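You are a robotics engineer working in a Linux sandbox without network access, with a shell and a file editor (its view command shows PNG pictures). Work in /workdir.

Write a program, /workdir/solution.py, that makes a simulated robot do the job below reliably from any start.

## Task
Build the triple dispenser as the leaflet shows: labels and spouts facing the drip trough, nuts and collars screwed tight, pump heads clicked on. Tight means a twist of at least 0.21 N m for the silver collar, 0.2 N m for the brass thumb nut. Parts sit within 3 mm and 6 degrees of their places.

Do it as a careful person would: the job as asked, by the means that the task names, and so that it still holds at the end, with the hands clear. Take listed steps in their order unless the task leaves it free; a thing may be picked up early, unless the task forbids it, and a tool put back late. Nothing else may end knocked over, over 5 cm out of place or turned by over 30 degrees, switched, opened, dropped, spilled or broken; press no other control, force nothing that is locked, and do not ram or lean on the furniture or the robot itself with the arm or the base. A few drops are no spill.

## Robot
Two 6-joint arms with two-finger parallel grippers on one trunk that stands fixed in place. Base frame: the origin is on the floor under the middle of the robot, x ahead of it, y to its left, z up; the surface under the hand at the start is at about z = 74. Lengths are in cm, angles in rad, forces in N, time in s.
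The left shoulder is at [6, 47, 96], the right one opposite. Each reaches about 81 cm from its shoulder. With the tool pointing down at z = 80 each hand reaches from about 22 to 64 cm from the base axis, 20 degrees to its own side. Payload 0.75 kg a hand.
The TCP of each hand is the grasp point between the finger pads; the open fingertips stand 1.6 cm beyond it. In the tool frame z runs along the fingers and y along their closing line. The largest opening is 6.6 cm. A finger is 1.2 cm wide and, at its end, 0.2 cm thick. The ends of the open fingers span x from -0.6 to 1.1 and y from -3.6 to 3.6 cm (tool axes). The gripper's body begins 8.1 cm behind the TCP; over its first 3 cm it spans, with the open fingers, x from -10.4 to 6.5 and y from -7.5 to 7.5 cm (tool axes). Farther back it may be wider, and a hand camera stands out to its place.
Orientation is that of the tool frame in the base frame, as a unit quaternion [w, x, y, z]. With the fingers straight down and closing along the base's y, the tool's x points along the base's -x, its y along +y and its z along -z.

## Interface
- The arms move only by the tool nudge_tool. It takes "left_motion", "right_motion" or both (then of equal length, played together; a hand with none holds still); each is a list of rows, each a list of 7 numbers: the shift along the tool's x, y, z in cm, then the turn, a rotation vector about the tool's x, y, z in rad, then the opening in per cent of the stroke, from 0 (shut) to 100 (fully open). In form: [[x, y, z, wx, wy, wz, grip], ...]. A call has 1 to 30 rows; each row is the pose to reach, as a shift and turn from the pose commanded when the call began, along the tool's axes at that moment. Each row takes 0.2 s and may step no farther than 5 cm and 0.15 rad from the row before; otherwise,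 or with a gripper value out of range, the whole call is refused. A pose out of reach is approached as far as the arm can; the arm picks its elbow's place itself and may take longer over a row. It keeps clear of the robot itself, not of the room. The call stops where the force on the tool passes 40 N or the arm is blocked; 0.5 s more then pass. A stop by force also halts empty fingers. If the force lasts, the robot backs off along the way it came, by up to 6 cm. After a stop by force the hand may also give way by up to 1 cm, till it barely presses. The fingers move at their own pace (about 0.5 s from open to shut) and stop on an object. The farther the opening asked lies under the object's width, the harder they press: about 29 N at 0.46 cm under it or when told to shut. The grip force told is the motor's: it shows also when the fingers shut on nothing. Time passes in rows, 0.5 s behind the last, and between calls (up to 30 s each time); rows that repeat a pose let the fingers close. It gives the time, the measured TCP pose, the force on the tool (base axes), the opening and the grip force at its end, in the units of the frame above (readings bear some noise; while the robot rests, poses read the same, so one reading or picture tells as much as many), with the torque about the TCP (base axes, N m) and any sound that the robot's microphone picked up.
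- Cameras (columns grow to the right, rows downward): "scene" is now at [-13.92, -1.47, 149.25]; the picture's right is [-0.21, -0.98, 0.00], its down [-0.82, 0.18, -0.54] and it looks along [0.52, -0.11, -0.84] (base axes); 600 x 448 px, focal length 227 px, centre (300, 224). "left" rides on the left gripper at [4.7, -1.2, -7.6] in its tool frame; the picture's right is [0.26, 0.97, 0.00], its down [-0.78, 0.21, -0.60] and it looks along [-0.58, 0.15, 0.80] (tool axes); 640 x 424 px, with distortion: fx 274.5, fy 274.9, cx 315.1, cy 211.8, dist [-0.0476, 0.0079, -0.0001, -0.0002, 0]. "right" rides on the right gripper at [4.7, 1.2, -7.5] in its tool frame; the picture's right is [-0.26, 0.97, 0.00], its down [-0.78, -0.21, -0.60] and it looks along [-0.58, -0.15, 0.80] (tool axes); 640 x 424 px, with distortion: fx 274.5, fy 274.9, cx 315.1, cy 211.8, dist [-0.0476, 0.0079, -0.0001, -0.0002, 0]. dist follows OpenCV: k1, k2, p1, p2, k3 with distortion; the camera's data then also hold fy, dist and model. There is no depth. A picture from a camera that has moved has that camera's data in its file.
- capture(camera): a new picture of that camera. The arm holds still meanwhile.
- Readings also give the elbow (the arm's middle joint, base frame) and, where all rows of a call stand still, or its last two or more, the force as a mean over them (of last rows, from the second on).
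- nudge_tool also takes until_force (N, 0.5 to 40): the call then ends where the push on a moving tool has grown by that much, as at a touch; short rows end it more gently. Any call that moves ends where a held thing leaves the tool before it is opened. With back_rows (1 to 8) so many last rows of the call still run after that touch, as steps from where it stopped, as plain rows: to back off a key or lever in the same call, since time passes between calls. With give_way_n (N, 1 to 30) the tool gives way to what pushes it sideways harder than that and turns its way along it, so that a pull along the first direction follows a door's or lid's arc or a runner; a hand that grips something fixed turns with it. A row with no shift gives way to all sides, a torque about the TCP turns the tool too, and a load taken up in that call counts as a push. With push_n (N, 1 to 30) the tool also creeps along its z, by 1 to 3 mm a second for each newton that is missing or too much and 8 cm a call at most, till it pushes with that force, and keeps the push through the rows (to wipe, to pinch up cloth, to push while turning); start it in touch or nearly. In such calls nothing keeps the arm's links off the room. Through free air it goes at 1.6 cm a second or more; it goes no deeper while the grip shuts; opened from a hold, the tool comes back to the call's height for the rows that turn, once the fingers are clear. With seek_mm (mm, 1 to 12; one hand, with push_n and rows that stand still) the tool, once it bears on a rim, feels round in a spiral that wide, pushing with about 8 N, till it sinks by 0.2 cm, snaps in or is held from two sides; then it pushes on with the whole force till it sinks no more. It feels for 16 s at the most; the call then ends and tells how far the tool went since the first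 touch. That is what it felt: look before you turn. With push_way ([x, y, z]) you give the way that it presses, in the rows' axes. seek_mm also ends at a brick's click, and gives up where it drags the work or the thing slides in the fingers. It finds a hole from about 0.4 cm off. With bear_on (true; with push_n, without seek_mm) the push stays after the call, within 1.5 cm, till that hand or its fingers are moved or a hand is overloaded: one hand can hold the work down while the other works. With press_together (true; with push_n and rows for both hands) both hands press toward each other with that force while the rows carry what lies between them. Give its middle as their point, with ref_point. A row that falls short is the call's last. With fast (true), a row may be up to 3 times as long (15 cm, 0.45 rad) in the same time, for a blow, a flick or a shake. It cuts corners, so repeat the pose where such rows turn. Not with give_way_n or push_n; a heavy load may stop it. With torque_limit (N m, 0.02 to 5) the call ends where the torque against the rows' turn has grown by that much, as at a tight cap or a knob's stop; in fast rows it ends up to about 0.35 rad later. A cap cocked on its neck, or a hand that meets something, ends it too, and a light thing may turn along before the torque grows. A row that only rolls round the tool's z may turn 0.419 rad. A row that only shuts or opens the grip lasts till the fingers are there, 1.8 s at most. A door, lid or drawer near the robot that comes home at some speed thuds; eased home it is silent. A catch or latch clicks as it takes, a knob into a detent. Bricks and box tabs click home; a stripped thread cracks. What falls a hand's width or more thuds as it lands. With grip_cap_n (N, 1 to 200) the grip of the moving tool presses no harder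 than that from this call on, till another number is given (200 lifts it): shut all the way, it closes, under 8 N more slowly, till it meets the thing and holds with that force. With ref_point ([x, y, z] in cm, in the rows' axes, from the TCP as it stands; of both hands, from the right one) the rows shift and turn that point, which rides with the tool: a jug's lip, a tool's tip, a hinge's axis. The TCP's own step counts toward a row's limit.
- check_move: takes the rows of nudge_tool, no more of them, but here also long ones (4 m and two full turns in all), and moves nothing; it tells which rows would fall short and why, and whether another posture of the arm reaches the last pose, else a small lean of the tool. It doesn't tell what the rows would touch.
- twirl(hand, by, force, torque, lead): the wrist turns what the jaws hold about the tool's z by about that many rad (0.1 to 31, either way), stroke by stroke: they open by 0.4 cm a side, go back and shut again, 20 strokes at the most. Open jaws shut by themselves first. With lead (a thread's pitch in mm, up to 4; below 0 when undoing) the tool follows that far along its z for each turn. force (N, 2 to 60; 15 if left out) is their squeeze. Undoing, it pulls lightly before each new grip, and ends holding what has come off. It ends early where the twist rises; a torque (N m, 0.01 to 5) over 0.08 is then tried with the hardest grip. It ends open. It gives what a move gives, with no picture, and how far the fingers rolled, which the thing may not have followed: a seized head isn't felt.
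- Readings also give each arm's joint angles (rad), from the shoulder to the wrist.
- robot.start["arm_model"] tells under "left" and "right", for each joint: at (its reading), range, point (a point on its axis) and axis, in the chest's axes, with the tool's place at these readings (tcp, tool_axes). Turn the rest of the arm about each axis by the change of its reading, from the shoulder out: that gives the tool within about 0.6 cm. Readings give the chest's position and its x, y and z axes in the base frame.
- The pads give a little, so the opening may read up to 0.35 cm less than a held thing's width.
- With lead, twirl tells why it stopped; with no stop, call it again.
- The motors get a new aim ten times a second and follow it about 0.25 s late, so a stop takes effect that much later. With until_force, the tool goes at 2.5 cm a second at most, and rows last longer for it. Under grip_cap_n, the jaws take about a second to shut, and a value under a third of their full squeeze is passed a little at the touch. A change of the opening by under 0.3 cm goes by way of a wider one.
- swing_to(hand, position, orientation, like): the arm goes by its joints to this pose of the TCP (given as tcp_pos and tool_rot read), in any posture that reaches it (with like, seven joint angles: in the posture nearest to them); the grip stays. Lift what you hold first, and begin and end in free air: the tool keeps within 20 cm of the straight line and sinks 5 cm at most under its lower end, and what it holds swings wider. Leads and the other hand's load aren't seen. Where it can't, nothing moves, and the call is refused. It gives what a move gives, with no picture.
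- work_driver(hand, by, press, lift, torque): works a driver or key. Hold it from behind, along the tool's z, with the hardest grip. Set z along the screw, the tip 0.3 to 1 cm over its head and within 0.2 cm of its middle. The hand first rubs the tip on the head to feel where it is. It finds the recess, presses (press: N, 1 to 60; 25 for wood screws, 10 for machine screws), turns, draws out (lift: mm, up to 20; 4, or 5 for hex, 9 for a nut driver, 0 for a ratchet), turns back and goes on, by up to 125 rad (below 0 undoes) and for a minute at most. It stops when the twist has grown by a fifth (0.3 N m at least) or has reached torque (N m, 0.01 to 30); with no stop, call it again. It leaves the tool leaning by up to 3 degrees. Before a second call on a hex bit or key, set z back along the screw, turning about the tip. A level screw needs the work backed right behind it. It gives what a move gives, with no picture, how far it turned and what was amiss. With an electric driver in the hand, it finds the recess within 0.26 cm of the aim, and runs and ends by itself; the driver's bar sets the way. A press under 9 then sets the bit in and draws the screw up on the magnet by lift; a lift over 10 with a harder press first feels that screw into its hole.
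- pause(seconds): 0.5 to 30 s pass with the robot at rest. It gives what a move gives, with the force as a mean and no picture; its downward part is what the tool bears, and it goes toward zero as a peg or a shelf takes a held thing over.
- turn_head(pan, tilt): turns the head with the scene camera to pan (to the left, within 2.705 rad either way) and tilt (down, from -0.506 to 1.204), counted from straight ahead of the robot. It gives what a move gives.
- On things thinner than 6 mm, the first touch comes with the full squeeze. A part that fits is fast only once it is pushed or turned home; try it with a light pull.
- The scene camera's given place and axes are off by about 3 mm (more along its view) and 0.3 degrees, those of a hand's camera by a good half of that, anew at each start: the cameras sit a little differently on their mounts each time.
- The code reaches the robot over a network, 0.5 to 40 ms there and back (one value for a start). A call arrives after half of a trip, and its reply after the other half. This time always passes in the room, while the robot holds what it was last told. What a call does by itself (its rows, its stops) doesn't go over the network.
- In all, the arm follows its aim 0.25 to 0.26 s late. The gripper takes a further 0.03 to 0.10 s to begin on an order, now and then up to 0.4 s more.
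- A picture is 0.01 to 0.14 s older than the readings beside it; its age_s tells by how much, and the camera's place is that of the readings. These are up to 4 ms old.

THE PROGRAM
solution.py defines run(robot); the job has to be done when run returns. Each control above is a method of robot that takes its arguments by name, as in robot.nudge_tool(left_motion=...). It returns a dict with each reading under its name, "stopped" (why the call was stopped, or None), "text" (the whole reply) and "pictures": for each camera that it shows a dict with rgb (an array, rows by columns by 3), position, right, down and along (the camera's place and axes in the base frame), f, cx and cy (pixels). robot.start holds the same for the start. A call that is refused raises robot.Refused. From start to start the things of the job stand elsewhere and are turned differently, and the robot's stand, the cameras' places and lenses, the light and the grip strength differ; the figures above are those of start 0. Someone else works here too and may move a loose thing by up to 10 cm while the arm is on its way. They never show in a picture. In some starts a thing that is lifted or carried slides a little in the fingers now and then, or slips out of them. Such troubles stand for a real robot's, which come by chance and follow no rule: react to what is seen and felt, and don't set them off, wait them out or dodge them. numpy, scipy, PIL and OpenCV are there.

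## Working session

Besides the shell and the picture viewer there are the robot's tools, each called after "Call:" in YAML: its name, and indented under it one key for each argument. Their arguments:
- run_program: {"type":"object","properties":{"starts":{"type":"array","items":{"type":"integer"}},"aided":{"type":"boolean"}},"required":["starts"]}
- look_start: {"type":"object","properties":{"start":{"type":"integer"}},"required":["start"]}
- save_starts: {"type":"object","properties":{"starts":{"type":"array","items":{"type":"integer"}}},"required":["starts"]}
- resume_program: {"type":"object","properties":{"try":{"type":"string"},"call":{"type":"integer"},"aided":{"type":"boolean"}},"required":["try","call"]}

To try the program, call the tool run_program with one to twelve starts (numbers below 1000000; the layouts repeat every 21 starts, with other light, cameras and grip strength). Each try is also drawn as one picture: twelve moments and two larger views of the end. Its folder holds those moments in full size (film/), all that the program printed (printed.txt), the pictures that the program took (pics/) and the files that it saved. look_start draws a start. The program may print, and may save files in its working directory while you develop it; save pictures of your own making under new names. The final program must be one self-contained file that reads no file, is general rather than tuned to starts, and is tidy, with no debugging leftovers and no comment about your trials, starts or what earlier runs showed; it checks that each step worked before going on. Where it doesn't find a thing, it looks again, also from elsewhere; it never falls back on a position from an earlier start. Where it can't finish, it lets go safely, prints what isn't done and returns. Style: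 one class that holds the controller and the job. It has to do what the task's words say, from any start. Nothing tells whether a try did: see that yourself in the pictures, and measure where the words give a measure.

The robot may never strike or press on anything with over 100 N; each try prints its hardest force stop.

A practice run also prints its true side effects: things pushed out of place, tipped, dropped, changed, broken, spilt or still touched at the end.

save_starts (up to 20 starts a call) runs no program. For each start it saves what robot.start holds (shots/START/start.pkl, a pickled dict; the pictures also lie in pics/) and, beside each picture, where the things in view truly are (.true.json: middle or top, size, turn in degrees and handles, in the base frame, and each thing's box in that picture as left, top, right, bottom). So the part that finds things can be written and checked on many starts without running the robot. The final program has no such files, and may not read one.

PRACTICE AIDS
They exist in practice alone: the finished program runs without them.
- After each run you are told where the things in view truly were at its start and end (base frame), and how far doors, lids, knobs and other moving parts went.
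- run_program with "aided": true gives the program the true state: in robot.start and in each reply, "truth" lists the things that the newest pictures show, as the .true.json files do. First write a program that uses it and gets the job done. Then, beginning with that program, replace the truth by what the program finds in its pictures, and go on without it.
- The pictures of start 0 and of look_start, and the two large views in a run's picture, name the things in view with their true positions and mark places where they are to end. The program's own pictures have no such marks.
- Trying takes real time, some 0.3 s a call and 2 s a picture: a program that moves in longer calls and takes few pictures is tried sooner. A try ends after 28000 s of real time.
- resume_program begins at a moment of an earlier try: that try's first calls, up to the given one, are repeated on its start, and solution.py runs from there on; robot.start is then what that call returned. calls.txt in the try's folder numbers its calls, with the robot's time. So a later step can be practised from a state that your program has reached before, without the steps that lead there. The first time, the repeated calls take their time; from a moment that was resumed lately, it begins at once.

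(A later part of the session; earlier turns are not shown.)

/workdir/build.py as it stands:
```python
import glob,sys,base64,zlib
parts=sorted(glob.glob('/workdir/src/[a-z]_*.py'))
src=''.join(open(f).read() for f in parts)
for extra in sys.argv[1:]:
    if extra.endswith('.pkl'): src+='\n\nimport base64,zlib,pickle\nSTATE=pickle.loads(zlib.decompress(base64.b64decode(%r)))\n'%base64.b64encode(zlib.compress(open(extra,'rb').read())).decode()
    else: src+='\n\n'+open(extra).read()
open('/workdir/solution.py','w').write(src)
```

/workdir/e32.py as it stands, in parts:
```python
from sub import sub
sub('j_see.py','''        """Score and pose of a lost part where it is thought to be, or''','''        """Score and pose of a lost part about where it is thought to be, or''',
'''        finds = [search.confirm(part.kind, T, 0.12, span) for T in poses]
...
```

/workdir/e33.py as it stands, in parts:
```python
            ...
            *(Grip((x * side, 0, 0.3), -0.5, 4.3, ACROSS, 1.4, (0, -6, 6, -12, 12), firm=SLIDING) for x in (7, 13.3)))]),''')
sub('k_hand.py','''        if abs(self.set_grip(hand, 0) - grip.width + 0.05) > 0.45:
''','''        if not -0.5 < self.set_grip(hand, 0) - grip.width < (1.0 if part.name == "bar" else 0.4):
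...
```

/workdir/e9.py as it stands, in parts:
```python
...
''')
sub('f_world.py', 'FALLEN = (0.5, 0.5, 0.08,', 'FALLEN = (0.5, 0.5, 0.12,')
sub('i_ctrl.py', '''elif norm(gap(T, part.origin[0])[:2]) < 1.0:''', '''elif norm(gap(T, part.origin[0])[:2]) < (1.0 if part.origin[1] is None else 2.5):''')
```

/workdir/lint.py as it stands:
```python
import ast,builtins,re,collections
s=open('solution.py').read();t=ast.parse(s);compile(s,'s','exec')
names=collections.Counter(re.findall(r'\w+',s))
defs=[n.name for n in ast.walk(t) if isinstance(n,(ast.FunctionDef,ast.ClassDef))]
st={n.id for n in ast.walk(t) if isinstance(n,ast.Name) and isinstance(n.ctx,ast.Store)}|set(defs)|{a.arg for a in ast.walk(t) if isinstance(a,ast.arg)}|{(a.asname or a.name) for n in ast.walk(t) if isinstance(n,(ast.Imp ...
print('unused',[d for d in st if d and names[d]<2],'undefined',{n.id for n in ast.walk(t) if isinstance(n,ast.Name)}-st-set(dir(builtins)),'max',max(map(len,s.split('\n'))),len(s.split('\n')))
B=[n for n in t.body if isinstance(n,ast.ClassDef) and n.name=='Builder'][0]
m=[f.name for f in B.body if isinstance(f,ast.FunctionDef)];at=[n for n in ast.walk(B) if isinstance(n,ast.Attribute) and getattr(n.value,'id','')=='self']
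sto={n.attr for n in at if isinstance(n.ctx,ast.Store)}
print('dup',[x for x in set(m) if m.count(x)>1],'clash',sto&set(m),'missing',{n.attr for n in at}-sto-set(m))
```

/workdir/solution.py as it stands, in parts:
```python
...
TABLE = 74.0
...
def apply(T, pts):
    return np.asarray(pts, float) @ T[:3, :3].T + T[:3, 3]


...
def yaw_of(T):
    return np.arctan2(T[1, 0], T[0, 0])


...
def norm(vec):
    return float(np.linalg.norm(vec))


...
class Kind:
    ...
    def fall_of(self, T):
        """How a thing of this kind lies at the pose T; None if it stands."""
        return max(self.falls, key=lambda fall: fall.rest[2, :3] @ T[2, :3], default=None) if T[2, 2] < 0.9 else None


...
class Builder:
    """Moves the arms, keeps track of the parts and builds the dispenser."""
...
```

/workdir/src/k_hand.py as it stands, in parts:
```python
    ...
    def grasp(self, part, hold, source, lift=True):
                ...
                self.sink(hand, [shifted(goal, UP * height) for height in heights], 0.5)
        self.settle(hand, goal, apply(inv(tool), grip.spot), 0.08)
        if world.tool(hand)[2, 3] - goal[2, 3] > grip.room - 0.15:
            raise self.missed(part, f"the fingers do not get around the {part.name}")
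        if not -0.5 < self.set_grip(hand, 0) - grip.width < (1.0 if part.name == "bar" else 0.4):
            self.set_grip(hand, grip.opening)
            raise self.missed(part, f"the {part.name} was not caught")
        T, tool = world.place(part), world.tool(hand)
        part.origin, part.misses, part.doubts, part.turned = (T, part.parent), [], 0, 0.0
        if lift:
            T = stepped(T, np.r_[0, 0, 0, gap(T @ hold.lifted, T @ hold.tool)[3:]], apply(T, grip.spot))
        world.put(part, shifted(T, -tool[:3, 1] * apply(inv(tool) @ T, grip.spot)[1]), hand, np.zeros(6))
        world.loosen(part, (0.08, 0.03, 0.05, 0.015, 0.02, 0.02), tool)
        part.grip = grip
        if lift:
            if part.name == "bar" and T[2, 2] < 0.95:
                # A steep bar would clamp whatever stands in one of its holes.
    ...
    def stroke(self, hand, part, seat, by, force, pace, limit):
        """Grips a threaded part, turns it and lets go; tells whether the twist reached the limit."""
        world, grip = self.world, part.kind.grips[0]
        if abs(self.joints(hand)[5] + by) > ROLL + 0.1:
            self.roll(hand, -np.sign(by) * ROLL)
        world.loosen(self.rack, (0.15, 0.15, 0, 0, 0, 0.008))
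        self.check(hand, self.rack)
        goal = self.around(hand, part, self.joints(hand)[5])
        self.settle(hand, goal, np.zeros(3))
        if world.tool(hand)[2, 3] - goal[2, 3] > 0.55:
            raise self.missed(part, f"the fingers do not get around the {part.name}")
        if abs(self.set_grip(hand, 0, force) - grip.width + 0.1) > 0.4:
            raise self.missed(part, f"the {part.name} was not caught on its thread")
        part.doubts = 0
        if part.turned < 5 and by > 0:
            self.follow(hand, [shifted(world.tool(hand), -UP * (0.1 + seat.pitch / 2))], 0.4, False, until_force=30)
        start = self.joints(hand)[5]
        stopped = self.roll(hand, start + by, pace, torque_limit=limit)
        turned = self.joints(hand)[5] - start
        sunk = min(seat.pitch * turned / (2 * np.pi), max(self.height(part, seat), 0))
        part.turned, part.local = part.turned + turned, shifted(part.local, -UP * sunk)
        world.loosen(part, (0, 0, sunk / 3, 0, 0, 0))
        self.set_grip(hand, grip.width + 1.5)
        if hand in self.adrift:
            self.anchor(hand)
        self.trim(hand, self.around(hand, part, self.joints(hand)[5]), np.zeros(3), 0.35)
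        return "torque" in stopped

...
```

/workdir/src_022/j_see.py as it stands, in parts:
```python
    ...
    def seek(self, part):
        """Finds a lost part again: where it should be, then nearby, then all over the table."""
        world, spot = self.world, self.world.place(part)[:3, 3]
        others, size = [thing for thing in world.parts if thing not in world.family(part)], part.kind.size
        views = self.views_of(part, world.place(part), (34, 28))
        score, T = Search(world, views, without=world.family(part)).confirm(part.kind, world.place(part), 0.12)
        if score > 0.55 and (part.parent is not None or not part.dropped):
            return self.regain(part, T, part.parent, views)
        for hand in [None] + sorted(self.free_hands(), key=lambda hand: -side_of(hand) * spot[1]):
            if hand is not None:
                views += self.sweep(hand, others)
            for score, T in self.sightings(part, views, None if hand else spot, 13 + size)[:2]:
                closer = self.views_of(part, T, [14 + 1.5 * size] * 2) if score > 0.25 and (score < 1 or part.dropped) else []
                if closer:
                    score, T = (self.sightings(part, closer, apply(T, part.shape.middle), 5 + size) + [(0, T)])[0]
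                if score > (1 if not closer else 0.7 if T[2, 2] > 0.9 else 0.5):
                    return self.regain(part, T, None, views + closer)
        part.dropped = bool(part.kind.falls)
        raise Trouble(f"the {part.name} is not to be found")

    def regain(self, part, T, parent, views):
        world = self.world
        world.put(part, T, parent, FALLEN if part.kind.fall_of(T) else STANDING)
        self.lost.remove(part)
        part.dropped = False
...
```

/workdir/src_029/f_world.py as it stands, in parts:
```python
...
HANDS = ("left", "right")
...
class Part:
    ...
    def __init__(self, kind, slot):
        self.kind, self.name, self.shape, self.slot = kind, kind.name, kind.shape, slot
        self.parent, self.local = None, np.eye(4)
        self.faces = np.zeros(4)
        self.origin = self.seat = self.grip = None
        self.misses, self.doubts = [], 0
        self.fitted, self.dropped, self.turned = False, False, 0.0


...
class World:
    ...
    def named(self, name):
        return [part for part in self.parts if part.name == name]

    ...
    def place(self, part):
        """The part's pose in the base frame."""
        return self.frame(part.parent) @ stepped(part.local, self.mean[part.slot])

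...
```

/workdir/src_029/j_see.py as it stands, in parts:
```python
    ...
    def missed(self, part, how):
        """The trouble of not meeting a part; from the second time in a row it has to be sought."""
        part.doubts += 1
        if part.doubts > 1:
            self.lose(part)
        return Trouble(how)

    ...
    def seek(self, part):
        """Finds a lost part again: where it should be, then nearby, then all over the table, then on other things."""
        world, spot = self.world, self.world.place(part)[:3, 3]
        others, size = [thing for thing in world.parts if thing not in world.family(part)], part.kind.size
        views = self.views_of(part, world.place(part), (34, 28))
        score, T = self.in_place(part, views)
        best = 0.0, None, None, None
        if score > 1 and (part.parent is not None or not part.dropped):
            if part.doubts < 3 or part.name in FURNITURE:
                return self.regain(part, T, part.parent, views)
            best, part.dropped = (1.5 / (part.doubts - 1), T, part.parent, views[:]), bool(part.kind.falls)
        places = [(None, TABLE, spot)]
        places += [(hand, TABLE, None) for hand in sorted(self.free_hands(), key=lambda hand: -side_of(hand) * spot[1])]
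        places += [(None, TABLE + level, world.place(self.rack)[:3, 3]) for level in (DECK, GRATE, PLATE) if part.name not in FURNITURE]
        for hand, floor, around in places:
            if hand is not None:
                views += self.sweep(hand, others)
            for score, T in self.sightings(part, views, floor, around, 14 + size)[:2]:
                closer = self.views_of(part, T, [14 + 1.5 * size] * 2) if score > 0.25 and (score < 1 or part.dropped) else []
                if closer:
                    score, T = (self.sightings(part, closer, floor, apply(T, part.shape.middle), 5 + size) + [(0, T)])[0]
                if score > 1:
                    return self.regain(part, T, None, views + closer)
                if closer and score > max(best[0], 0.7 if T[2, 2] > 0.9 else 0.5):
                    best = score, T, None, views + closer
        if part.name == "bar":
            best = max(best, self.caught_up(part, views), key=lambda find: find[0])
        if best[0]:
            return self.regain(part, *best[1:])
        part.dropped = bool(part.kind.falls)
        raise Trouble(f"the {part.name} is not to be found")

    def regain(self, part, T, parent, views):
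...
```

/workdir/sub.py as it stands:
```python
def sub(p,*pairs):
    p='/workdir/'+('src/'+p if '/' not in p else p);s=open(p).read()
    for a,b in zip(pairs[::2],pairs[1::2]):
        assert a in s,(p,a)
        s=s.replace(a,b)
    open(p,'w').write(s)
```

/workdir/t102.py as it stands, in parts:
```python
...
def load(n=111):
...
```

```bash
cd /workdir && cat > e34.py <<'E'
from sub import sub
sub('f_world.py','self.misses, self.doubts = [], 0','self.misses, self.doubts = [], []')
sub('k_hand.py','(T, part.parent), [], 0, 0.0','(T, part.parent), [], [], 0.0','part.doubts = 0','part.doubts = []')
sub('j_see.py','''        part.doubts += 1
        if part.doubts > 1:''','''        part.doubts.append(apply(self.world.place(part), part.shape.middle))
        if len(part.doubts) > 1:''',
'if part.doubts < 3 or','if len(part.doubts) < 3 or','1.5 / (part.doubts - 1)','1.5 / (len(part.doubts) - 1)',
'''                if score > 1:
                    return self.regain(part, T, None, views + closer)
                if closer and score > max(best[0], 0.7 if T[2, 2] > 0.9 else 0.5):
                    best = score, T, None, views + closer
''','''                if score > (1 if not closer else 0.7 if T[2, 2] > 0.9 else 0.5):
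                    # A find counts less where the part was missed before, and among the rack's edges if it has a rival.
                    missed = sum(norm(apply(T, part.shape.middle) - doubt) < 3 for doubt in part.doubts)
                    score *= 0.7 ** (max(missed - 1, 0) + (floor > TABLE and best[0] > 0.7))
                    if score > 1:
                        return self.regain(part, T, None, views + closer)
                    if score > best[0]:
                        best = score, T, None, views + closer
''')
E
PYTHONPATH=. python3 e34.py; python3 build.py; python3 lint.py; grep -n "doubts" solution.py | cut -c1-170
cat > t113.py <<'E'
from t102 import *
W,V=load(118);g=W.named('grid')[0];k=g.kind;b=Builder.__new__(Builder);b.world=W;b.rack=W.parts[0];b.lost=[g];g.dropped=True
d=lambda T:f'{f1(apply(T,k.shape.middle))} yaw {np.degrees(yaw_of(T)):.0f} up {f1(T[2,:3])}'
def views_of(part,T,dist):
    y=apply(T,k.shape.middle)[1];return [V[i] for i in ((230,231) if -45<y<-30 else (228,229) if abs(y)>45 else (221,222))]
b.views_of=views_of;b.sweep=lambda hand,parts:[V[i] for i in (range(223,228) if hand=='right' else (232,))]
b.missed(g,'x');b.missed(g,'x');g.dropped=True
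t=time.time();b.seek(g);print(d(W.place(g)),time.time()-t)
b.grip={h:100. for h in HANDS};fall=k.fall_of(W.place(g));print(fall.tilt)
E
(timeout 120 python3 t113.py &  timeout 120 python3 dry.py 1 > /tmp/d1.txt 2>&1 & timeout 120 python3 dry.py 7 > /tmp/d2.txt 2>&1 & wait); tail -n 3 /tmp/d1.txt /tmp/d2.txt | cut -c1-300; sed -n '/    def right(/,/    def put_by/p' src/k_hand.py
```

```text
unused ['run'] undefined set() max 155 2799
dup [] clash set() missing set()
369:    alike tells how many turns about the upright look the same, 0 for a round thing; doubts are turns
373:    def __init__(self, name, shape, paint, levels, alike, grips=(), turns=None, doubts=(0,), falls=()):
375:        self.turns, self.doubts, self.falls = turns or (0, 2 * np.pi / alike if alike else 0), doubts, falls
798:        self.misses, self.doubts = [], []
1348:                    doubts = kind.doubts if abs(rest[2, 2]) > 0.9 else (0, 180)
1349:                    ways = [stepped(T, np.r_[0, 0, 0, 0, 0, np.radians(yaw)], apply(T, middle)) for yaw in doubts]
2063:        part.doubts.append(apply(self.world.place(part), part.shape.middle))
2064:        if len(part.doubts) > 1:
2119:            if len(part.doubts) < 3 or part.name in FURNITURE:
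2121:            best, part.dropped = (1.5 / (len(part.doubts) - 1), T, part.parent, views[:]), bool(part.kind.falls)
2134:                    missed = sum(norm(apply(T, part.shape.middle) - doubt) < 3 for doubt in part.doubts)
2226:        part.origin, part.misses, part.doubts, part.turned = (T, part.parent), [], [], 0.0
2538:        part.doubts = []
==> /tmp/d1.txt <==
1 grid:r0>[40,-38] trou:l0>[42,42] head:r7>[62,-46] coll:r0>[62,-36] coll:r0>[35,-46] nut:l0>[55,24] nut:l0>[42,50] rack:l14 trou:l14 grid:r0 P body:l0 P>[35,12] body:r21 P cond:l28 P sham:l14 P slee:l0>[32,10] slee:r14 P slee:l0 bar:l49 bar:l28 nut:l0>[32,12] nut:r21 P nut:l0 pump:r0 pump:r0 P pump

==> /tmp/d2.txt <==
7 grid:r0>[43,-43] trou:r0>[62,-41] head:r0>[50,-50] coll:r0>[48,-28] rack:l14 trou:r0 P grid:r0 body:l42 P>[50,-8] body:r7 P cond:l28 P sham:l14 P slee:l0>[27,10] slee:r7 P slee:l0 bar:l28 nut:l0>[27,10] nut:r7 P nut:l0 pump:r0 pump:r7 pump:r14 coll:r0 coll:r7 P stan:r0 coll:r14>[62,-38] coll:r0 P 
    def right(self, part):
        """Tips a fallen part toward upright and lets go; if it lies awkwardly, it is first laid down handier."""
        world, source, fall = self.world, self.source(part), part.kind.fall_of(self.world.place(part))
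        holds = [hold for hold in holds_of(part.kind, CARRYING, fall) if hold.hand in self.free_hands()]
        spots = roomy_spots(world, part)
        goals = [Station(world, part, [spot @ part.shape.tilted(fall.axis * tilt) for spot in spots]) for tilt in fall.onward]
        goals = goals or [self.target(part, part.seat)]

        def plan(start):
            plans = ((*best_hold(holds, [start, goal]), goal) for goal in goals)
            return next((found for found in plans if found[1] is not None), (np.inf, None, None))

        cost, hold, goal = plan(source)
        if cost > 10:
            lying = [spot @ fall.rest for spot in spots]
            later = [plan(Station(world, part, [T], picking=True))[0] for T in lying]
            stops = [(then, (then, Station(world, part, [T]))) for then, T in zip(later, lying) if then < cost - 4]
            total, stop = cheapest(stops, lambda stop: stop[0] + 0.3 * best_hold(holds, [source, stop[1]])[0])
            if total < cost - 2:
                hold, goal = best_hold(holds, [source, stop[1]])[1], stop[1]
        if hold is None:
            raise Trouble(f"the fallen {part.name} is out of reach")
        part.local = source.best(hold)[1]
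        self.grasp(part, hold, source)
        if fall.onward or goal not in goals:
            self.set_down(part, [goal.best(hold)[1]])
            part.dropped = True
            self.lose(part)

    def put_by(self, part, hands=HANDS, keep_out=(), target=None):Traceback (most recent call last):
  File "/workdir/t113.py", line 8, in <module>
    t=time.time();b.seek(g);print(d(W.place(g)),time.time()-t)
                  ~~~~~~^^^
  File "/workdir/v/all.py", line 2143, in seek
    return self.regain(part, *best[1:])
           ~~~~~~~~~~~^^^^^^^^^^^^^^^^^
  File "/workdir/v/all.py", line 2154, in regain
    world.observe(views[-1], [thing for thing in world.parts if thing not in self.lost])
    ~~~~~~~~~~~~~^^^^^^^^^^^^^^^^^^^^^^^^^^^^^^^^^^^^^^^^^^^^^^^^^^^^^^^^^^^^^^^^^^^^^^^
  File "/workdir/v/all.py", line 1073, in observe
    camera = self.aim(view)
  File "/workdir/v/all.py", line 958, in aim
    self.note(view.camera, view.reading)
    ~~~~~~~~~^^^^^^^^^^^^^^^^^^^^^^^^^^^
  File "/workdir/v/all.py", line 867, in note
    moved = gap(self.readings[hand].pose, reading.pose)
                                          ^^^^^^^^^^^^
AttributeError: 'NoneType' object has no attribute 'pose'
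```

```bash
cd /workdir && tail -c 200 /tmp/d1.txt; tail -c 200 /tmp/d2.txt; python3 build.py; python3 lint.py; grep -n "truth\|open(\|pickle\|imwrite" solution.py; rm -rf src_031; cp -r src src_031; cp solution.py solution_031.py
```

```text
32,10] slee:r14 P slee:l0 bar:l49 bar:l28 nut:l0>[32,12] nut:r21 P nut:l0 pump:r0 pump:r0 P pump:r7 coll:r0 coll:r7 P coll:r0 P head:r0 head:r14 P head:r35>[62,-38] head:r0 P | 1259s looks 250 cpu 36
l0 bar:l28 nut:l0>[27,10] nut:r7 P nut:l0 pump:r0 pump:r7 pump:r14 coll:r0 coll:r7 P stan:r0 coll:r14>[62,-38] coll:r0 P head:r0 head:r0 P stan:r0 head:r56>[62,-46] head:r0 P | 1206s looks 245 cpu 33
unused ['run'] undefined set() max 155 2799
dup [] clash set() missing set()
```

Call:
run_program:
  starts: [127,128,129,130,131,132,133,134,135,136]

```text
start 127: the program ran to its end; ended at 2211 s after 1510 calls; force stops 0; side effects: none; picture: runs/031_start127/film.png
truly, at the start (base frame, cm): dispenser rack middle [51.9, 4.1, 80.2], turned -92.0 degrees; shampoo bottle middle [43.8, 28.3, 80.3], turned 1.0 degrees; white pump middle [52.6, -19.7, 81.5], turned 83.0 degrees; conditioner bottle middle [60.0, 37.2, 80.3], turned -7.0 degrees; white pump middle [51.9, -25.2, 81.5], turned 83.0 degrees; body wash bottle middle [34.5, 21.8, 80.3], turned 171.0 degrees; white pump middle [51.3, -30.6, 81.5], turned 83.0 degrees; spacer sleeve middle [34.2, 33.3, 78.3], turned 125.0 degrees; spacer sleeve middle [50.1, 31.1, 78.3], turned 117.0 degrees; lock bar middle [66.3, 6.6, 75.6], turned -88.0 degrees; drip trough middle [30.5, 6.1, 75.3], turned 92.0 degrees; drip grid middle [35.5, -24.1, 75.7], turned -84.0 degrees; silver collar middle [39.9, -1.4, 74.9], turned -155.0 degrees; black pump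 head middle [42.8, -17.0, 75.0], turned -90.0 degrees; silver collar middle [37.0, -8.9, 74.9], turned 128.0 degrees; black pump head middle [41.8, -28.4, 75.0], turned 20.0 degrees
truly, at the end (base frame, cm): dispenser rack middle [35.5, -7.6, 80.2], turned -89.0 degrees; shampoo bottle middle [37.7, -0.6, 81.1], turned -89.0 degrees; white pump middle [37.7, -0.6, 84.1], turned 119.0 degrees; conditioner bottle middle [37.8, -7.6, 81.1], turned -90.0 degrees; white pump middle [37.8, -7.7, 84.1], turned 104.0 degrees; body wash bottle middle [37.8, -14.6, 81.1], turned -90.0 degrees; white pump middle [37.8, -14.6, 84.1], turned 110.0 degrees; spacer sleeve middle [37.7, 5.2, 80.5], turned 94.0 degrees; spacer sleeve middle [37.9, -20.3, 80.5], turned 88.0 degrees; lock bar middle [37.8, -7.7, 85.0], turned -89.0 degrees; drip trough middle [32.1, -7.7, 76.1], turned -89.0 degrees; drip grid middle [32.2, -7.5, 76.9], turned -89.0 degrees; silver collar middle [37.7, -0.6, 87.0], turned -164.0 degrees; black pump head middle [36.1, -14.6, 90.7], turned -89.0 degrees; silver collar middle [37.8, -14.6, 87.0], turned 129.0 degrees; black pump head middle [36.1, -7.6, 90.7], turned -92.0 degrees
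Trouble: the grid is not where it should be.
Trouble: the fingers do not get around the bar.
Trouble: the head does not sit right.
Trouble: the head does not sit right.
The dispenser is built.

start 128: the program ran to its end; ended at 1981 s after 1353 calls; force stops 0; side effects: none; picture: runs/031_start128/film.png
truly, at the start (base frame, cm): dispenser rack middle [45.8, 6.7, 80.2], turned -92.0 degrees; shampoo bottle middle [44.2, 28.6, 80.3], turned 175.0 degrees; white pump middle [57.2, -14.6, 81.5], turned 82.0 degrees; conditioner bottle middle [58.2, 43.2, 80.3], turned 165.0 degrees; white pump middle [56.4, -20.1, 81.5], turned 82.0 degrees; body wash bottle middle [34.2, 28.5, 80.3], turned -122.0 degrees; white pump middle [55.7, -25.5, 81.5], turned 82.0 degrees; spacer sleeve middle [29.8, 39.5, 78.3], turned 125.0 degrees; spacer sleeve middle [48.8, 34.9, 78.3], turned 105.0 degrees; lock bar middle [58.4, 7.4, 75.6], turned -83.0 degrees; drip trough middle [33.4, 2.4, 75.3], turned -97.0 degrees; drip grid middle [32.1, -29.1, 75.7], turned -77.0 degrees; silver collar middle [26.7, 17.1, 74.9], turned 23.0 degrees; black pump head middle [51.4, -35.1, 75.0], turned 160.0 degrees; silver collar middle [47.8, -12.3, 74.9], turned -115.0 degrees; black pump head middle [40.2, -41.1, 75.0], turned -60.0 degrees
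truly, at the end (base frame, cm): dispenser rack middle [35.6, -9.1, 80.2], turned -89.0 degrees; shampoo bottle middle [37.8, -2.1, 81.1], turned -90.0 degrees; white pump middle [37.8, -2.1, 84.1], turned 81.0 degrees; conditioner bottle middle [37.9, -9.1, 81.1], turned -90.0 degrees; white pump middle [38.0, -9.1, 84.1], turned 104.0 degrees; body wash bottle middle [38.1, -16.1, 81.1], turned -89.0 degrees; white pump middle [38.0, -16.2, 84.1], turned 106.0 degrees; spacer sleeve middle [37.7, 3.7, 80.5], turned 84.0 degrees; spacer sleeve middle [38.1, -21.9, 80.5], turned 31.0 degrees; lock bar middle [38.0, -9.2, 85.0], turned -89.0 degrees; drip trough middle [32.2, -9.1, 76.1], turned 91.0 degrees; drip grid middle [32.3, -9.0, 76.9], turned -89.0 degrees; silver collar middle [37.8, -2.1, 87.0], turned 93.0 degrees; black pump head middle [36.2, -9.2, 90.7], turned -89.0 degrees; silver collar middle [38.1, -16.1, 87.0], turned -117.0 degrees; black pump head middle [36.4, -16.2, 90.7], turned -88.0 degrees
Trouble: the grid is not where it should be.
Trouble: the trough does not sit right.
The dispenser is built.

start 129: the program ran to its end; ended at 1829 s after 1259 calls; force stops 0; side effects: none; picture: runs/031_start129/film.png
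truly, at the start (base frame, cm): dispenser rack middle [46.4, -12.6, 80.2], turned 83.0 degrees; shampoo bottle middle [32.6, 2.9, 80.3], turned -49.0 degrees; white pump middle [50.9, -39.1, 81.5], turned 98.0 degrees; conditioner bottle middle [29.8, 23.8, 80.3], turned -154.0 degrees; white pump middle [51.7, -44.6, 81.5], turned 98.0 degrees; body wash bottle middle [56.2, 9.2, 80.3], turned 123.0 degrees; white pump middle [52.5, -50.0, 81.5], turned 98.0 degrees; spacer sleeve middle [38.3, 11.1, 78.3], turned 61.0 degrees; spacer sleeve middle [41.8, 29.6, 78.3], turned 53.0 degrees; lock bar middle [61.2, -12.8, 75.6], turned -90.0 degrees; drip trough middle [31.2, -21.0, 75.3], turned -70.0 degrees; drip grid middle [27.7, -46.5, 75.7], turned -94.0 degrees; silver collar middle [61.5, -33.0, 74.9], turned -95.0 degrees; black pump head middle [37.6, -36.6, 75.0], turned 34.0 degrees; silver collar middle [34.4, -44.7, 74.9], turned -79.0 degrees; black pump head middle [35.7, -55.0, 75.0], turned 151.0 degrees
truly, at the end (base frame, cm): dispenser rack middle [41.0, -10.0, 80.2], turned 88.0 degrees; shampoo bottle middle [38.6, -16.9, 81.1], turned 87.0 degrees; white pump middle [39.1, -3.1, 84.1], turned 147.0 degrees; conditioner bottle middle [38.8, -9.9, 81.1], turned 87.0 degrees; white pump middle [38.7, -9.9, 84.1], turned 133.0 degrees; body wash bottle middle [39.1, -3.0, 81.1], turned 88.0 degrees; white pump middle [38.6, -16.9, 84.1], turned 149.0 degrees; spacer sleeve middle [38.4, -22.8, 80.5], turned 73.0 degrees; spacer sleeve middle [39.2, 2.9, 80.5], turned 26.0 degrees; lock bar middle [38.9, -9.9, 85.0], turned -92.0 degrees; drip trough middle [44.5, -10.0, 76.1], turned -91.0 degrees; silver collar middle [39.1, -3.0, 87.0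], turned -48.0 degrees; black pump head middle [40.8, -3.1, 90.7], turned 88.0 degrees; silver collar middle [38.8, -9.9, 87.0], turned -57.0 degrees; black pump head middle [40.3, -17.0, 90.7], turned 88.0 degrees; silver collar middle [38.6, -16.9, 87.0], turned -86.0 degrees
Trouble: the fingers do not get around the collar.
The dispenser is built.

start 130: the program ran to its end; ended at 1923 s after 1253 calls; force stops 0; side effects: none; picture: runs/031_start130/film.png
truly, at the start (base frame, cm): dispenser rack middle [45.1, 6.1, 80.2], turned -93.0 degrees; shampoo bottle middle [28.8, 28.7, 80.3], turned 4.0 degrees; white pump middle [56.2, -20.1, 81.5], turned 81.0 degrees; conditioner bottle middle [39.0, 52.8, 80.3], turned -166.0 degrees; white pump middle [55.4, -25.5, 81.5], turned 81.0 degrees; body wash bottle middle [47.8, 27.7, 80.3], turned 96.0 degrees; white pump middle [54.5, -30.9, 81.5], turned 81.0 degrees; spacer sleeve middle [46.0, 34.4, 78.3], turned 51.0 degrees; spacer sleeve middle [34.7, 33.5, 78.3], turned 109.0 degrees; lock bar middle [59.2, 9.3, 75.6], turned -100.0 degrees; drip trough middle [32.1, 0.5, 75.3], turned 87.0 degrees; drip grid middle [39.9, -42.6, 75.7], turned -8.0 degrees; silver collar middle [44.2, -20.5, 74.9], turned -77.0 degrees; black pump head middle [35.0, -16.0, 75.0], turned 106.0 degrees; silver collar middle [33.1, -25.4, 74.9], turned -169.0 degrees; black pump head middle [56.9, -9.6, 75.0], turned 90.0 degrees
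truly, at the end (base frame, cm): dispenser rack middle [35.8, -9.0, 80.2], turned -89.0 degrees; shampoo bottle middle [37.9, -1.9, 81.1], turned -89.0 degrees; white pump middle [37.9, -1.9, 84.1], turned 117.0 degrees; conditioner bottle middle [38.2, -8.9, 81.1], turned -89.0 degrees; white pump middle [38.1, -8.9, 84.1], turned 104.0 degrees; body wash bottle middle [38.3, -16.0, 81.1], turned -89.0 degrees; white pump middle [38.2, -16.0, 84.1], turned 103.0 degrees; spacer sleeve middle [37.9, 3.8, 80.5], turned 4.0 degrees; spacer sleeve middle [38.3, -21.7, 80.5], turned 49.0 degrees; lock bar middle [38.1, -9.0, 85.0], turned -89.0 degrees; drip trough middle [32.4, -9.1, 76.1], turned 91.0 degrees; drip grid middle [32.3, -9.1, 76.9], turned 91.0 degrees; silver collar middle [37.9, -1.9, 87.0], turned -110.0 degrees; black pump head middle [36.6, -16.0, 90.7], turned -91.0 degrees; silver collar middle [38.2, -8.9, 87.0], turned -161.0 degrees; black pump head middle [36.2, -1.8, 90.7], turned -91.0 degrees
Trouble: the right arm has no free way.
Trouble: the right arm has no free way.
The dispenser is built.

start 131: the program ran to its end; ended at 1944 s after 1357 calls; force stops 0; side effects: none; picture: runs/031_start131/film.png
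truly, at the start (base frame, cm): dispenser rack middle [53.2, -0.7, 80.2], turned -93.0 degrees; shampoo bottle middle [33.3, 5.9, 80.3], turned 103.0 degrees; white pump middle [60.5, -39.8, 81.5], turned 61.0 degrees; conditioner bottle middle [36.9, 37.0, 80.3], turned 132.0 degrees; white pump middle [57.8, -44.6, 81.5], turned 61.0 degrees; body wash bottle middle [66.7, 23.2, 80.3], turned 107.0 degrees; white pump middle [55.2, -49.4, 81.5], turned 61.0 degrees; spacer sleeve middle [39.4, 17.0, 78.3], turned 83.0 degrees; spacer sleeve middle [46.7, 27.8, 78.3], turned 74.0 degrees; lock bar middle [68.3, -15.4, 75.6], turned -91.0 degrees; drip trough middle [39.0, -10.2, 75.3], turned 70.0 degrees; drip grid middle [32.4, -48.1, 75.7], turned 77.0 degrees; silver collar middle [43.7, -40.9, 74.9], turned 80.0 degrees; black pump head middle [39.1, -25.6, 75.0], turned -155.0 degrees; silver collar middle [56.8, -25.3, 74.9], turned -42.0 degrees; black pump head middle [32.1, -33.7, 75.0], turned 24.0 degrees
truly, at the end (base frame, cm): dispenser rack middle [34.8, -9.3, 80.2], turned -95.0 degrees; shampoo bottle middle [37.7, -2.6, 81.1], turned -97.0 degrees; white pump middle [37.7, -2.6, 84.1], turned 113.0 degrees; conditioner bottle middle [37.2, -9.6, 81.1], turned -95.0 degrees; white pump middle [37.2, -9.6, 84.1], turned 110.0 degrees; body wash bottle middle [36.5, -16.6, 81.1], turned -96.0 degrees; white pump middle [36.5, -16.6, 84.1], turned 96.0 degrees; spacer sleeve middle [35.9, -22.3, 80.5], turned 95.0 degrees; spacer sleeve middle [38.3, 3.2, 80.5], turned 40.0 degrees; lock bar middle [37.2, -9.5, 85.0], turned -95.0 degrees; drip trough middle [31.5, -8.9, 76.1], turned 85.0 degrees; drip grid middle [31.6, -8.9, 76.9], turned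 85.0 degrees; silver collar middle [36.5, -16.6, 87.0], turned 108.0 degrees; black pump head middle [34.8, -16.5, 90.7], turned -94.0 degrees; silver collar middle [37.7, -2.6, 87.0], turned -25.0 degrees; black pump head middle [35.5, -9.4, 90.7], turned -95.0 degrees
Trouble: the head does not sit right.
The dispenser is built.

start 132: the program ran to its end; ended at 1749 s after 1229 calls; force stops 0; side effects: none; picture: runs/031_start132/film.png
truly, at the start (base frame, cm): dispenser rack middle [47.5, -1.0, 80.2], turned -87.0 degrees; shampoo bottle middle [60.6, 15.0, 80.3], turned -13.0 degrees; white pump middle [50.2, -28.3, 81.5], turned 83.0 degrees; conditioner bottle middle [26.3, 18.3, 80.3], turned 166.0 degrees; white pump middle [49.5, -33.8, 81.5], turned 83.0 degrees; body wash bottle middle [63.9, 23.9, 80.3], turned -65.0 degrees; white pump middle [48.9, -39.3, 81.5], turned 83.0 degrees; spacer sleeve middle [29.3, 35.0, 78.3], turned 69.0 degrees; spacer sleeve middle [35.2, 36.9, 78.3], turned 81.0 degrees; lock bar middle [61.1, -4.6, 75.6], turned -89.0 degrees; drip trough middle [34.9, 6.3, 75.3], turned -78.0 degrees; drip grid middle [38.0, -27.7, 75.7], turned 113.0 degrees; silver collar middle [70.3, -33.5, 74.9], turned -29.0 degrees; black pump head middle [65.1, -51.1, 75.0], turned -18.0 degrees; silver collar middle [57.8, -24.6, 74.9], turned 3.0 degrees; black pump head middle [51.7, -49.4, 75.0], turned -14.0 degrees
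truly, at the end (base frame, cm): dispenser rack middle [36.2, -9.7, 80.2], turned -94.0 degrees; shampoo bottle middle [39.1, -2.8, 81.1], turned -94.0 degrees; white pump middle [39.1, -2.8, 84.1], turned 120.0 degrees; conditioner bottle middle [38.5, -9.8, 81.1], turned -96.0 degrees; white pump middle [38.6, -9.9, 84.1], turned 110.0 degrees; body wash bottle middle [38.0, -16.8, 81.1], turned -95.0 degrees; white pump middle [37.9, -16.8, 84.1], turned 106.0 degrees; spacer sleeve middle [37.5, -22.6, 80.5], turned 7.0 degrees; spacer sleeve middle [39.5, 2.9, 80.5], turned 31.0 degrees; lock bar middle [38.6, -9.8, 85.0], turned -94.0 degrees; drip trough middle [32.9, -9.5, 76.1], turned -94.0 degrees; drip grid middle [33.0, -9.5, 76.9], turned 86.0 degrees; silver collar middle [38.0, -16.8, 87.0], turned -20.0 degrees; black pump head middle [36.3, -16.7, 90.7], turned -95.0 degrees; silver collar middle [39.1, -2.8, 87.0], turned -113.0 degrees; black pump head middle [36.8, -9.7, 90.7], turned -94.0 degrees
Trouble: the fingers do not get around the collar.
The dispenser is built.

start 133: the program ran to its end; ended at 1841 s after 1278 calls; force stops 0; side effects: none; picture: runs/031_start133/film.png
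truly, at the start (base frame, cm): dispenser rack middle [46.8, 4.0, 80.2], turned -93.0 degrees; shampoo bottle middle [31.1, 44.0, 80.3], turned 14.0 degrees; white pump middle [57.3, -19.7, 81.5], turned 88.0 degrees; conditioner bottle middle [31.3, 16.9, 80.3], turned -133.0 degrees; white pump middle [57.0, -25.2, 81.5], turned 88.0 degrees; body wash bottle middle [50.9, 27.6, 80.3], turned -167.0 degrees; white pump middle [56.8, -30.7, 81.5], turned 88.0 degrees; spacer sleeve middle [31.5, 33.9, 78.3], turned 105.0 degrees; spacer sleeve middle [44.6, 33.0, 78.3], turned 116.0 degrees; lock bar middle [60.8, 9.0, 75.6], turned -85.0 degrees; drip trough middle [31.5, -0.3, 75.3], turned 65.0 degrees; drip grid middle [28.1, -23.2, 75.7], turned -84.0 degrees; silver collar middle [36.8, -33.3, 74.9], turned 66.0 degrees; black pump head middle [42.2, -15.9, 75.0], turned 46.0 degrees; silver collar middle [65.2, -25.5, 74.9], turned -92.0 degrees; black pump head middle [34.6, -41.1, 75.0], turned 8.0 degrees
truly, at the end (base frame, cm): dispenser rack middle [34.6, -8.8, 80.2], turned -90.0 degrees; shampoo bottle middle [36.9, -1.8, 81.1], turned -91.0 degrees; white pump middle [36.9, -1.8, 84.1], turned 118.0 degrees; conditioner bottle middle [36.9, -8.8, 81.1], turned -91.0 degrees; white pump middle [36.9, -8.8, 84.1], turned 103.0 degrees; body wash bottle middle [37.0, -15.8, 81.1], turned -90.0 degrees; white pump middle [37.0, -15.8, 84.1], turned 121.0 degrees; spacer sleeve middle [36.8, 4.0, 80.5], turned 74.0 degrees; spacer sleeve middle [37.0, -21.6, 80.5], turned 42.0 degrees; lock bar middle [36.9, -8.9, 85.0], turned -90.0 degrees; drip trough middle [31.2, -8.9, 76.1], turned 90.0 degrees; drip grid middle [31.3, -8.8, 76.9], turned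 -90.0 degrees; silver collar middle [37.0, -15.8, 87.0], turned 75.0 degrees; black pump head middle [35.3, -15.8, 90.7], turned -88.0 degrees; silver collar middle [36.9, -1.8, 87.0], turned -88.0 degrees; black pump head middle [35.2, -8.9, 90.7], turned -89.0 degrees
The dispenser is built.

start 134: the program ran to its end; ended at 1976 s after 1368 calls; force stops 0; side effects: none; picture: runs/031_start134/film.png
truly, at the start (base frame, cm): dispenser rack middle [45.7, -8.7, 80.2], turned -86.0 degrees; shampoo bottle middle [63.4, 28.2, 80.3], turned -1.0 degrees; white pump middle [47.3, -29.8, 81.5], turned 109.0 degrees; conditioner bottle middle [35.6, 15.4, 80.3], turned -145.0 degrees; white pump middle [49.2, -35.0, 81.5], turned 109.0 degrees; body wash bottle middle [51.3, 13.2, 80.3], turned 3.0 degrees; white pump middle [51.0, -40.2, 81.5], turned 109.0 degrees; spacer sleeve middle [46.6, 24.0, 78.3], turned 91.0 degrees; spacer sleeve middle [33.3, 27.0, 78.3], turned 103.0 degrees; lock bar middle [60.0, -3.1, 75.6], turned -83.0 degrees; drip trough middle [33.2, -6.5, 75.3], turned -91.0 degrees; drip grid middle [33.3, -44.8, 75.7], turned 128.0 degrees; silver collar middle [60.5, -34.7, 74.9], turned -119.0 degrees; black pump head middle [26.0, -1.4, 75.0], turned -36.0 degrees; silver collar middle [31.1, -25.0, 74.9], turned 45.0 degrees; black pump head middle [37.8, -30.0, 75.0], turned -154.0 degrees
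truly, at the end (base frame, cm): dispenser rack middle [35.7, -9.7, 80.2], turned -89.0 degrees; shampoo bottle middle [37.9, -2.7, 81.1], turned -89.0 degrees; white pump middle [37.9, -2.7, 84.1], turned 147.0 degrees; conditioner bottle middle [38.0, -9.6, 81.1], turned -90.0 degrees; white pump middle [38.0, -9.7, 84.1], turned 134.0 degrees; body wash bottle middle [38.1, -16.6, 81.1], turned -90.0 degrees; white pump middle [38.1, -16.6, 84.1], turned 152.0 degrees; spacer sleeve middle [38.1, -22.5, 80.5], turned 33.0 degrees; spacer sleeve middle [37.8, 3.1, 80.5], turned 89.0 degrees; lock bar middle [38.0, -9.6, 85.0], turned 91.0 degrees; drip trough middle [32.3, -9.8, 76.1], turned -89.0 degrees; drip grid middle [32.3, -9.7, 76.9], turned 91.0 degrees; silver collar middle [38.1, -16.6, 87.0], turned -96.0 degrees; black pump head middle [36.2, -2.6, 90.7], turned -92.0 degrees; silver collar middle [38.0, -9.6, 87.0], turned 59.0 degrees; black pump head middle [36.3, -9.6, 90.7], turned -91.0 degrees
Trouble: the bar slipped from the fingers.
The dispenser is built.

start 135: the program ran to its end; ended at 1908 s after 1322 calls; force stops 0; side effects: none; picture: runs/031_start135/film.png
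truly, at the start (base frame, cm): dispenser rack middle [51.9, 2.3, 80.2], turned -95.0 degrees; shampoo bottle middle [62.6, 26.9, 80.3], turned -109.0 degrees; white pump middle [54.4, -19.4, 81.5], turned 91.0 degrees; conditioner bottle middle [47.9, 47.3, 80.3], turned 82.0 degrees; white pump middle [54.5, -24.9, 81.5], turned 91.0 degrees; body wash bottle middle [39.3, 32.3, 80.3], turned -72.0 degrees; white pump middle [54.6, -30.4, 81.5], turned 91.0 degrees; spacer sleeve middle [46.2, 29.3, 78.3], turned 86.0 degrees; spacer sleeve middle [55.9, 36.0, 78.3], turned 90.0 degrees; lock bar middle [64.4, 7.0, 75.6], turned -90.0 degrees; drip trough middle [39.3, 14.3, 75.3], turned -93.0 degrees; drip grid middle [43.6, -42.6, 75.7], turned 166.0 degrees; silver collar middle [70.9, -28.9, 74.9], turned -86.0 degrees; black pump head middle [45.6, -30.1, 75.0], turned -50.0 degrees; silver collar middle [35.0, -31.3, 74.9], turned 104.0 degrees; black pump head middle [28.2, -41.3, 75.0], turned -2.0 degrees
truly, at the end (base frame, cm): dispenser rack middle [35.2, -8.1, 80.2], turned -90.0 degrees; shampoo bottle middle [37.4, -1.1, 81.1], turned -92.0 degrees; white pump middle [37.5, -1.1, 84.1], turned 109.0 degrees; conditioner bottle middle [37.5, -8.2, 81.1], turned -90.0 degrees; white pump middle [37.5, -8.3, 84.1], turned 104.0 degrees; body wash bottle middle [37.4, -15.1, 81.1], turned -90.0 degrees; white pump middle [37.4, -15.1, 84.1], turned 120.0 degrees; spacer sleeve middle [37.4, -21.0, 80.5], turned 26.0 degrees; spacer sleeve middle [37.5, 4.6, 80.5], turned 46.0 degrees; lock bar middle [37.5, -8.2, 85.0], turned -90.0 degrees; drip trough middle [31.8, -8.0, 76.1], turned 90.0 degrees; drip grid middle [31.8, -7.9, 76.9], turned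 -90.0 degrees; silver collar middle [37.5, -8.2, 87.0], turned -31.0 degrees; black pump head middle [35.7, -1.2, 90.7], turned -88.0 degrees; silver collar middle [37.4, -15.1, 87.0], turned 125.0 degrees; black pump head middle [35.8, -8.3, 90.7], turned -88.0 degrees
Trouble: the bar was not caught.
Trouble: the fingers do not get around the nut.
Trouble: the head does not sit right.
Trouble: the head is not where it should be.
The dispenser is built.

start 136: the program ran to its end; ended at 2051 s after 1394 calls; force stops 0; side effects: none; picture: runs/031_start136/film.png
truly, at the start (base frame, cm): dispenser rack middle [47.2, -5.2, 80.2], turned 95.0 degrees; shampoo bottle middle [32.3, 8.2, 80.3], turned -169.0 degrees; white pump middle [57.5, -33.6, 81.5], turned 87.0 degrees; conditioner bottle middle [46.9, 38.6, 80.3], turned 30.0 degrees; white pump middle [57.3, -39.1, 81.5], turned 87.0 degrees; body wash bottle middle [51.4, 16.7, 80.3], turned 114.0 degrees; white pump middle [57.0, -44.6, 81.5], turned 87.0 degrees; spacer sleeve middle [46.3, 30.2, 78.3], turned 118.0 degrees; spacer sleeve middle [37.5, 38.3, 78.3], turned 128.0 degrees; lock bar middle [63.7, -2.3, 75.6], turned -85.0 degrees; drip trough middle [32.6, -8.1, 75.3], turned -87.0 degrees; drip grid middle [31.9, -39.8, 75.7], turned 109.0 degrees; silver collar middle [42.5, -31.4, 74.9], turned 172.0 degrees; black pump head middle [72.2, -28.1, 75.0], turned -98.0 degrees; silver collar middle [26.9, -5.4, 74.9], turned 176.0 degrees; black pump head middle [30.2, -24.0, 75.0], turned 137.0 degrees
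truly, at the end (base frame, cm): dispenser rack middle [40.5, -9.7, 80.2], turned 87.0 degrees; shampoo bottle middle [38.0, -16.6, 81.1], turned 86.0 degrees; white pump middle [38.5, -2.7, 84.1], turned 131.0 degrees; conditioner bottle middle [38.3, -9.7, 81.1], turned 86.0 degrees; white pump middle [38.3, -9.7, 84.1], turned 118.0 degrees; body wash bottle middle [38.5, -2.7, 81.1], turned 88.0 degrees; white pump middle [38.0, -16.6, 84.1], turned 133.0 degrees; spacer sleeve middle [37.7, -22.4, 80.5], turned 60.0 degrees; spacer sleeve middle [38.9, 3.1, 80.5], turned 83.0 degrees; lock bar middle [38.3, -9.6, 85.0], turned -93.0 degrees; drip trough middle [44.0, -9.8, 76.1], turned -93.0 degrees; silver collar middle [38.3, -9.7, 87.0], turned -147.0 degrees; black pump head middle [40.0, -9.7, 90.7], turned 88.0 degrees; silver collar middle [38.5, -2.7, 87.0], turned 170.0 degrees; black pump head middle [40.2, -2.7, 90.7], turned 87.0 degrees; silver collar middle [38.0, -16.6, 87.0], turned 94.0 degrees
Trouble: the trough is not where it should be.
Trouble: the bar slipped from the fingers.
Trouble: the fingers do not get around the nut.
The dispenser is built.
```

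```bash
cd /workdir && cmp solution.py solution_031.py && ls runs/031_start127 runs/031_start127/film && ls runs/031_start127/pics | tail -6; python3 -c "
from PIL import Image;import glob
print(Image.open('runs/031_start127/film.png').size,[Image.open(f).size for f in sorted(glob.glob('runs/031_start127/film/*'))][-3:])"; tail -n 4 runs/031_start127/calls.txt | cut -c1-300; sed -n '/    def stroke(/,$p' src/k_hand.py
```

```text
runs/031_start127:
calls.txt
film
film.png
pics
printed.txt
solution.py

runs/031_start127/film:
00_0s.png
01_57s.png
02_112s.png
03_209s.png
04_335s.png
05_526s.png
06_762s.png
07_945s.png
08_1167s.png
09_1514s.png
10_1870s.png
11_2211s.png
989_left.json
989_left.png
995_left.json
995_left.png
996_right.json
996_right.png
(1280, 1000) [(640, 400), (640, 400), (640, 400)]
1507 2202.6 s nudge_tool
1508 2202.7 s capture
1509 2206.7 s nudge_tool
1510 2210.9 s nudge_tool
    def stroke(self, hand, part, seat, by, force, pace, limit):
        """Grips a threaded part, turns it and lets go; tells whether the twist reached the limit."""
        world, grip = self.world, part.kind.grips[0]
        if abs(self.joints(hand)[5] + by) > ROLL + 0.1:
            self.roll(hand, -np.sign(by) * ROLL)
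        world.loosen(self.rack, (0.15, 0.15, 0, 0, 0, 0.008))
        self.check(hand, self.rack)
        goal = self.around(hand, part, self.joints(hand)[5])
        self.settle(hand, goal, np.zeros(3))
        if world.tool(hand)[2, 3] - goal[2, 3] > 0.55:
            raise self.missed(part, f"the fingers do not get around the {part.name}")
        if abs(self.set_grip(hand, 0, force) - grip.width + 0.1) > 0.4:
            raise self.missed(part, f"the {part.name} was not caught on its thread")
        part.doubts = []
        if part.turned < 5 and by > 0:
            self.follow(hand, [shifted(world.tool(hand), -UP * (0.1 + seat.pitch / 2))], 0.4, False, until_force=30)
        start = self.joints(hand)[5]
        stopped = self.roll(hand, start + by, pace, torque_limit=limit)
        turned = self.joints(hand)[5] - start
        sunk = min(seat.pitch * turned / (2 * np.pi), max(self.height(part, seat), 0))
        part.turned, part.local = part.turned + turned, shifted(part.local, -UP * sunk)
        world.loosen(part, (0, 0, sunk / 3, 0, 0, 0))
        self.set_grip(hand, grip.width + 1.5)
        if hand in self.adrift:
            self.anchor(hand)
        self.trim(hand, self.around(hand, part, self.joints(hand)[5]), np.zeros(3), 0.35)
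        return "torque" in stopped

    def screw(self, part, seat):
        """Runs a threaded part down, fast at first, and tightens it with the hardest grip."""
        hand = self.nearest_hand(seat)
        self.grip[hand] = 100 * (part.kind.grips[0].width + 1.5) / OPEN
        self.travel(hand, self.around(hand, part, -ROLL, HOVER))
        self.watch(other(hand), self.seat_of(seat)[:3, 3], self.around(hand, part, 0))
        self.witness(hand)
        self.look(hand)
        self.sink(hand, [self.around(hand, part, -ROLL, above) for above in (HOVER - 0.7, 0)], 0.5)
        travel, tight = 2 * np.pi * seat.thread / seat.pitch, False
        for _ in range(int(travel / ROLL / 2) + 7):
            if part.turned < travel - 8.5:
                binds = self.stroke(hand, part, seat, 2 * ROLL, 200 if part.turned > 5 else 15, 0.41, 0.18)
            else:
                binds = self.stroke(hand, part, seat, 2 * ROLL, 200, 0.19, 0.18)
            if binds or part.turned > travel + 2:
                tight = any(self.stroke(hand, part, seat, 0.7, 200, 0.05, limit) for limit in TIGHT)
                if tight:
                    break
        self.rise(hand, HOVER + 2)
        self.witness(hand)
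        self.look(hand)
        if not tight or self.height(part, seat) > 0.35:
            raise Trouble(f"the {part.name} does not get tight")
```

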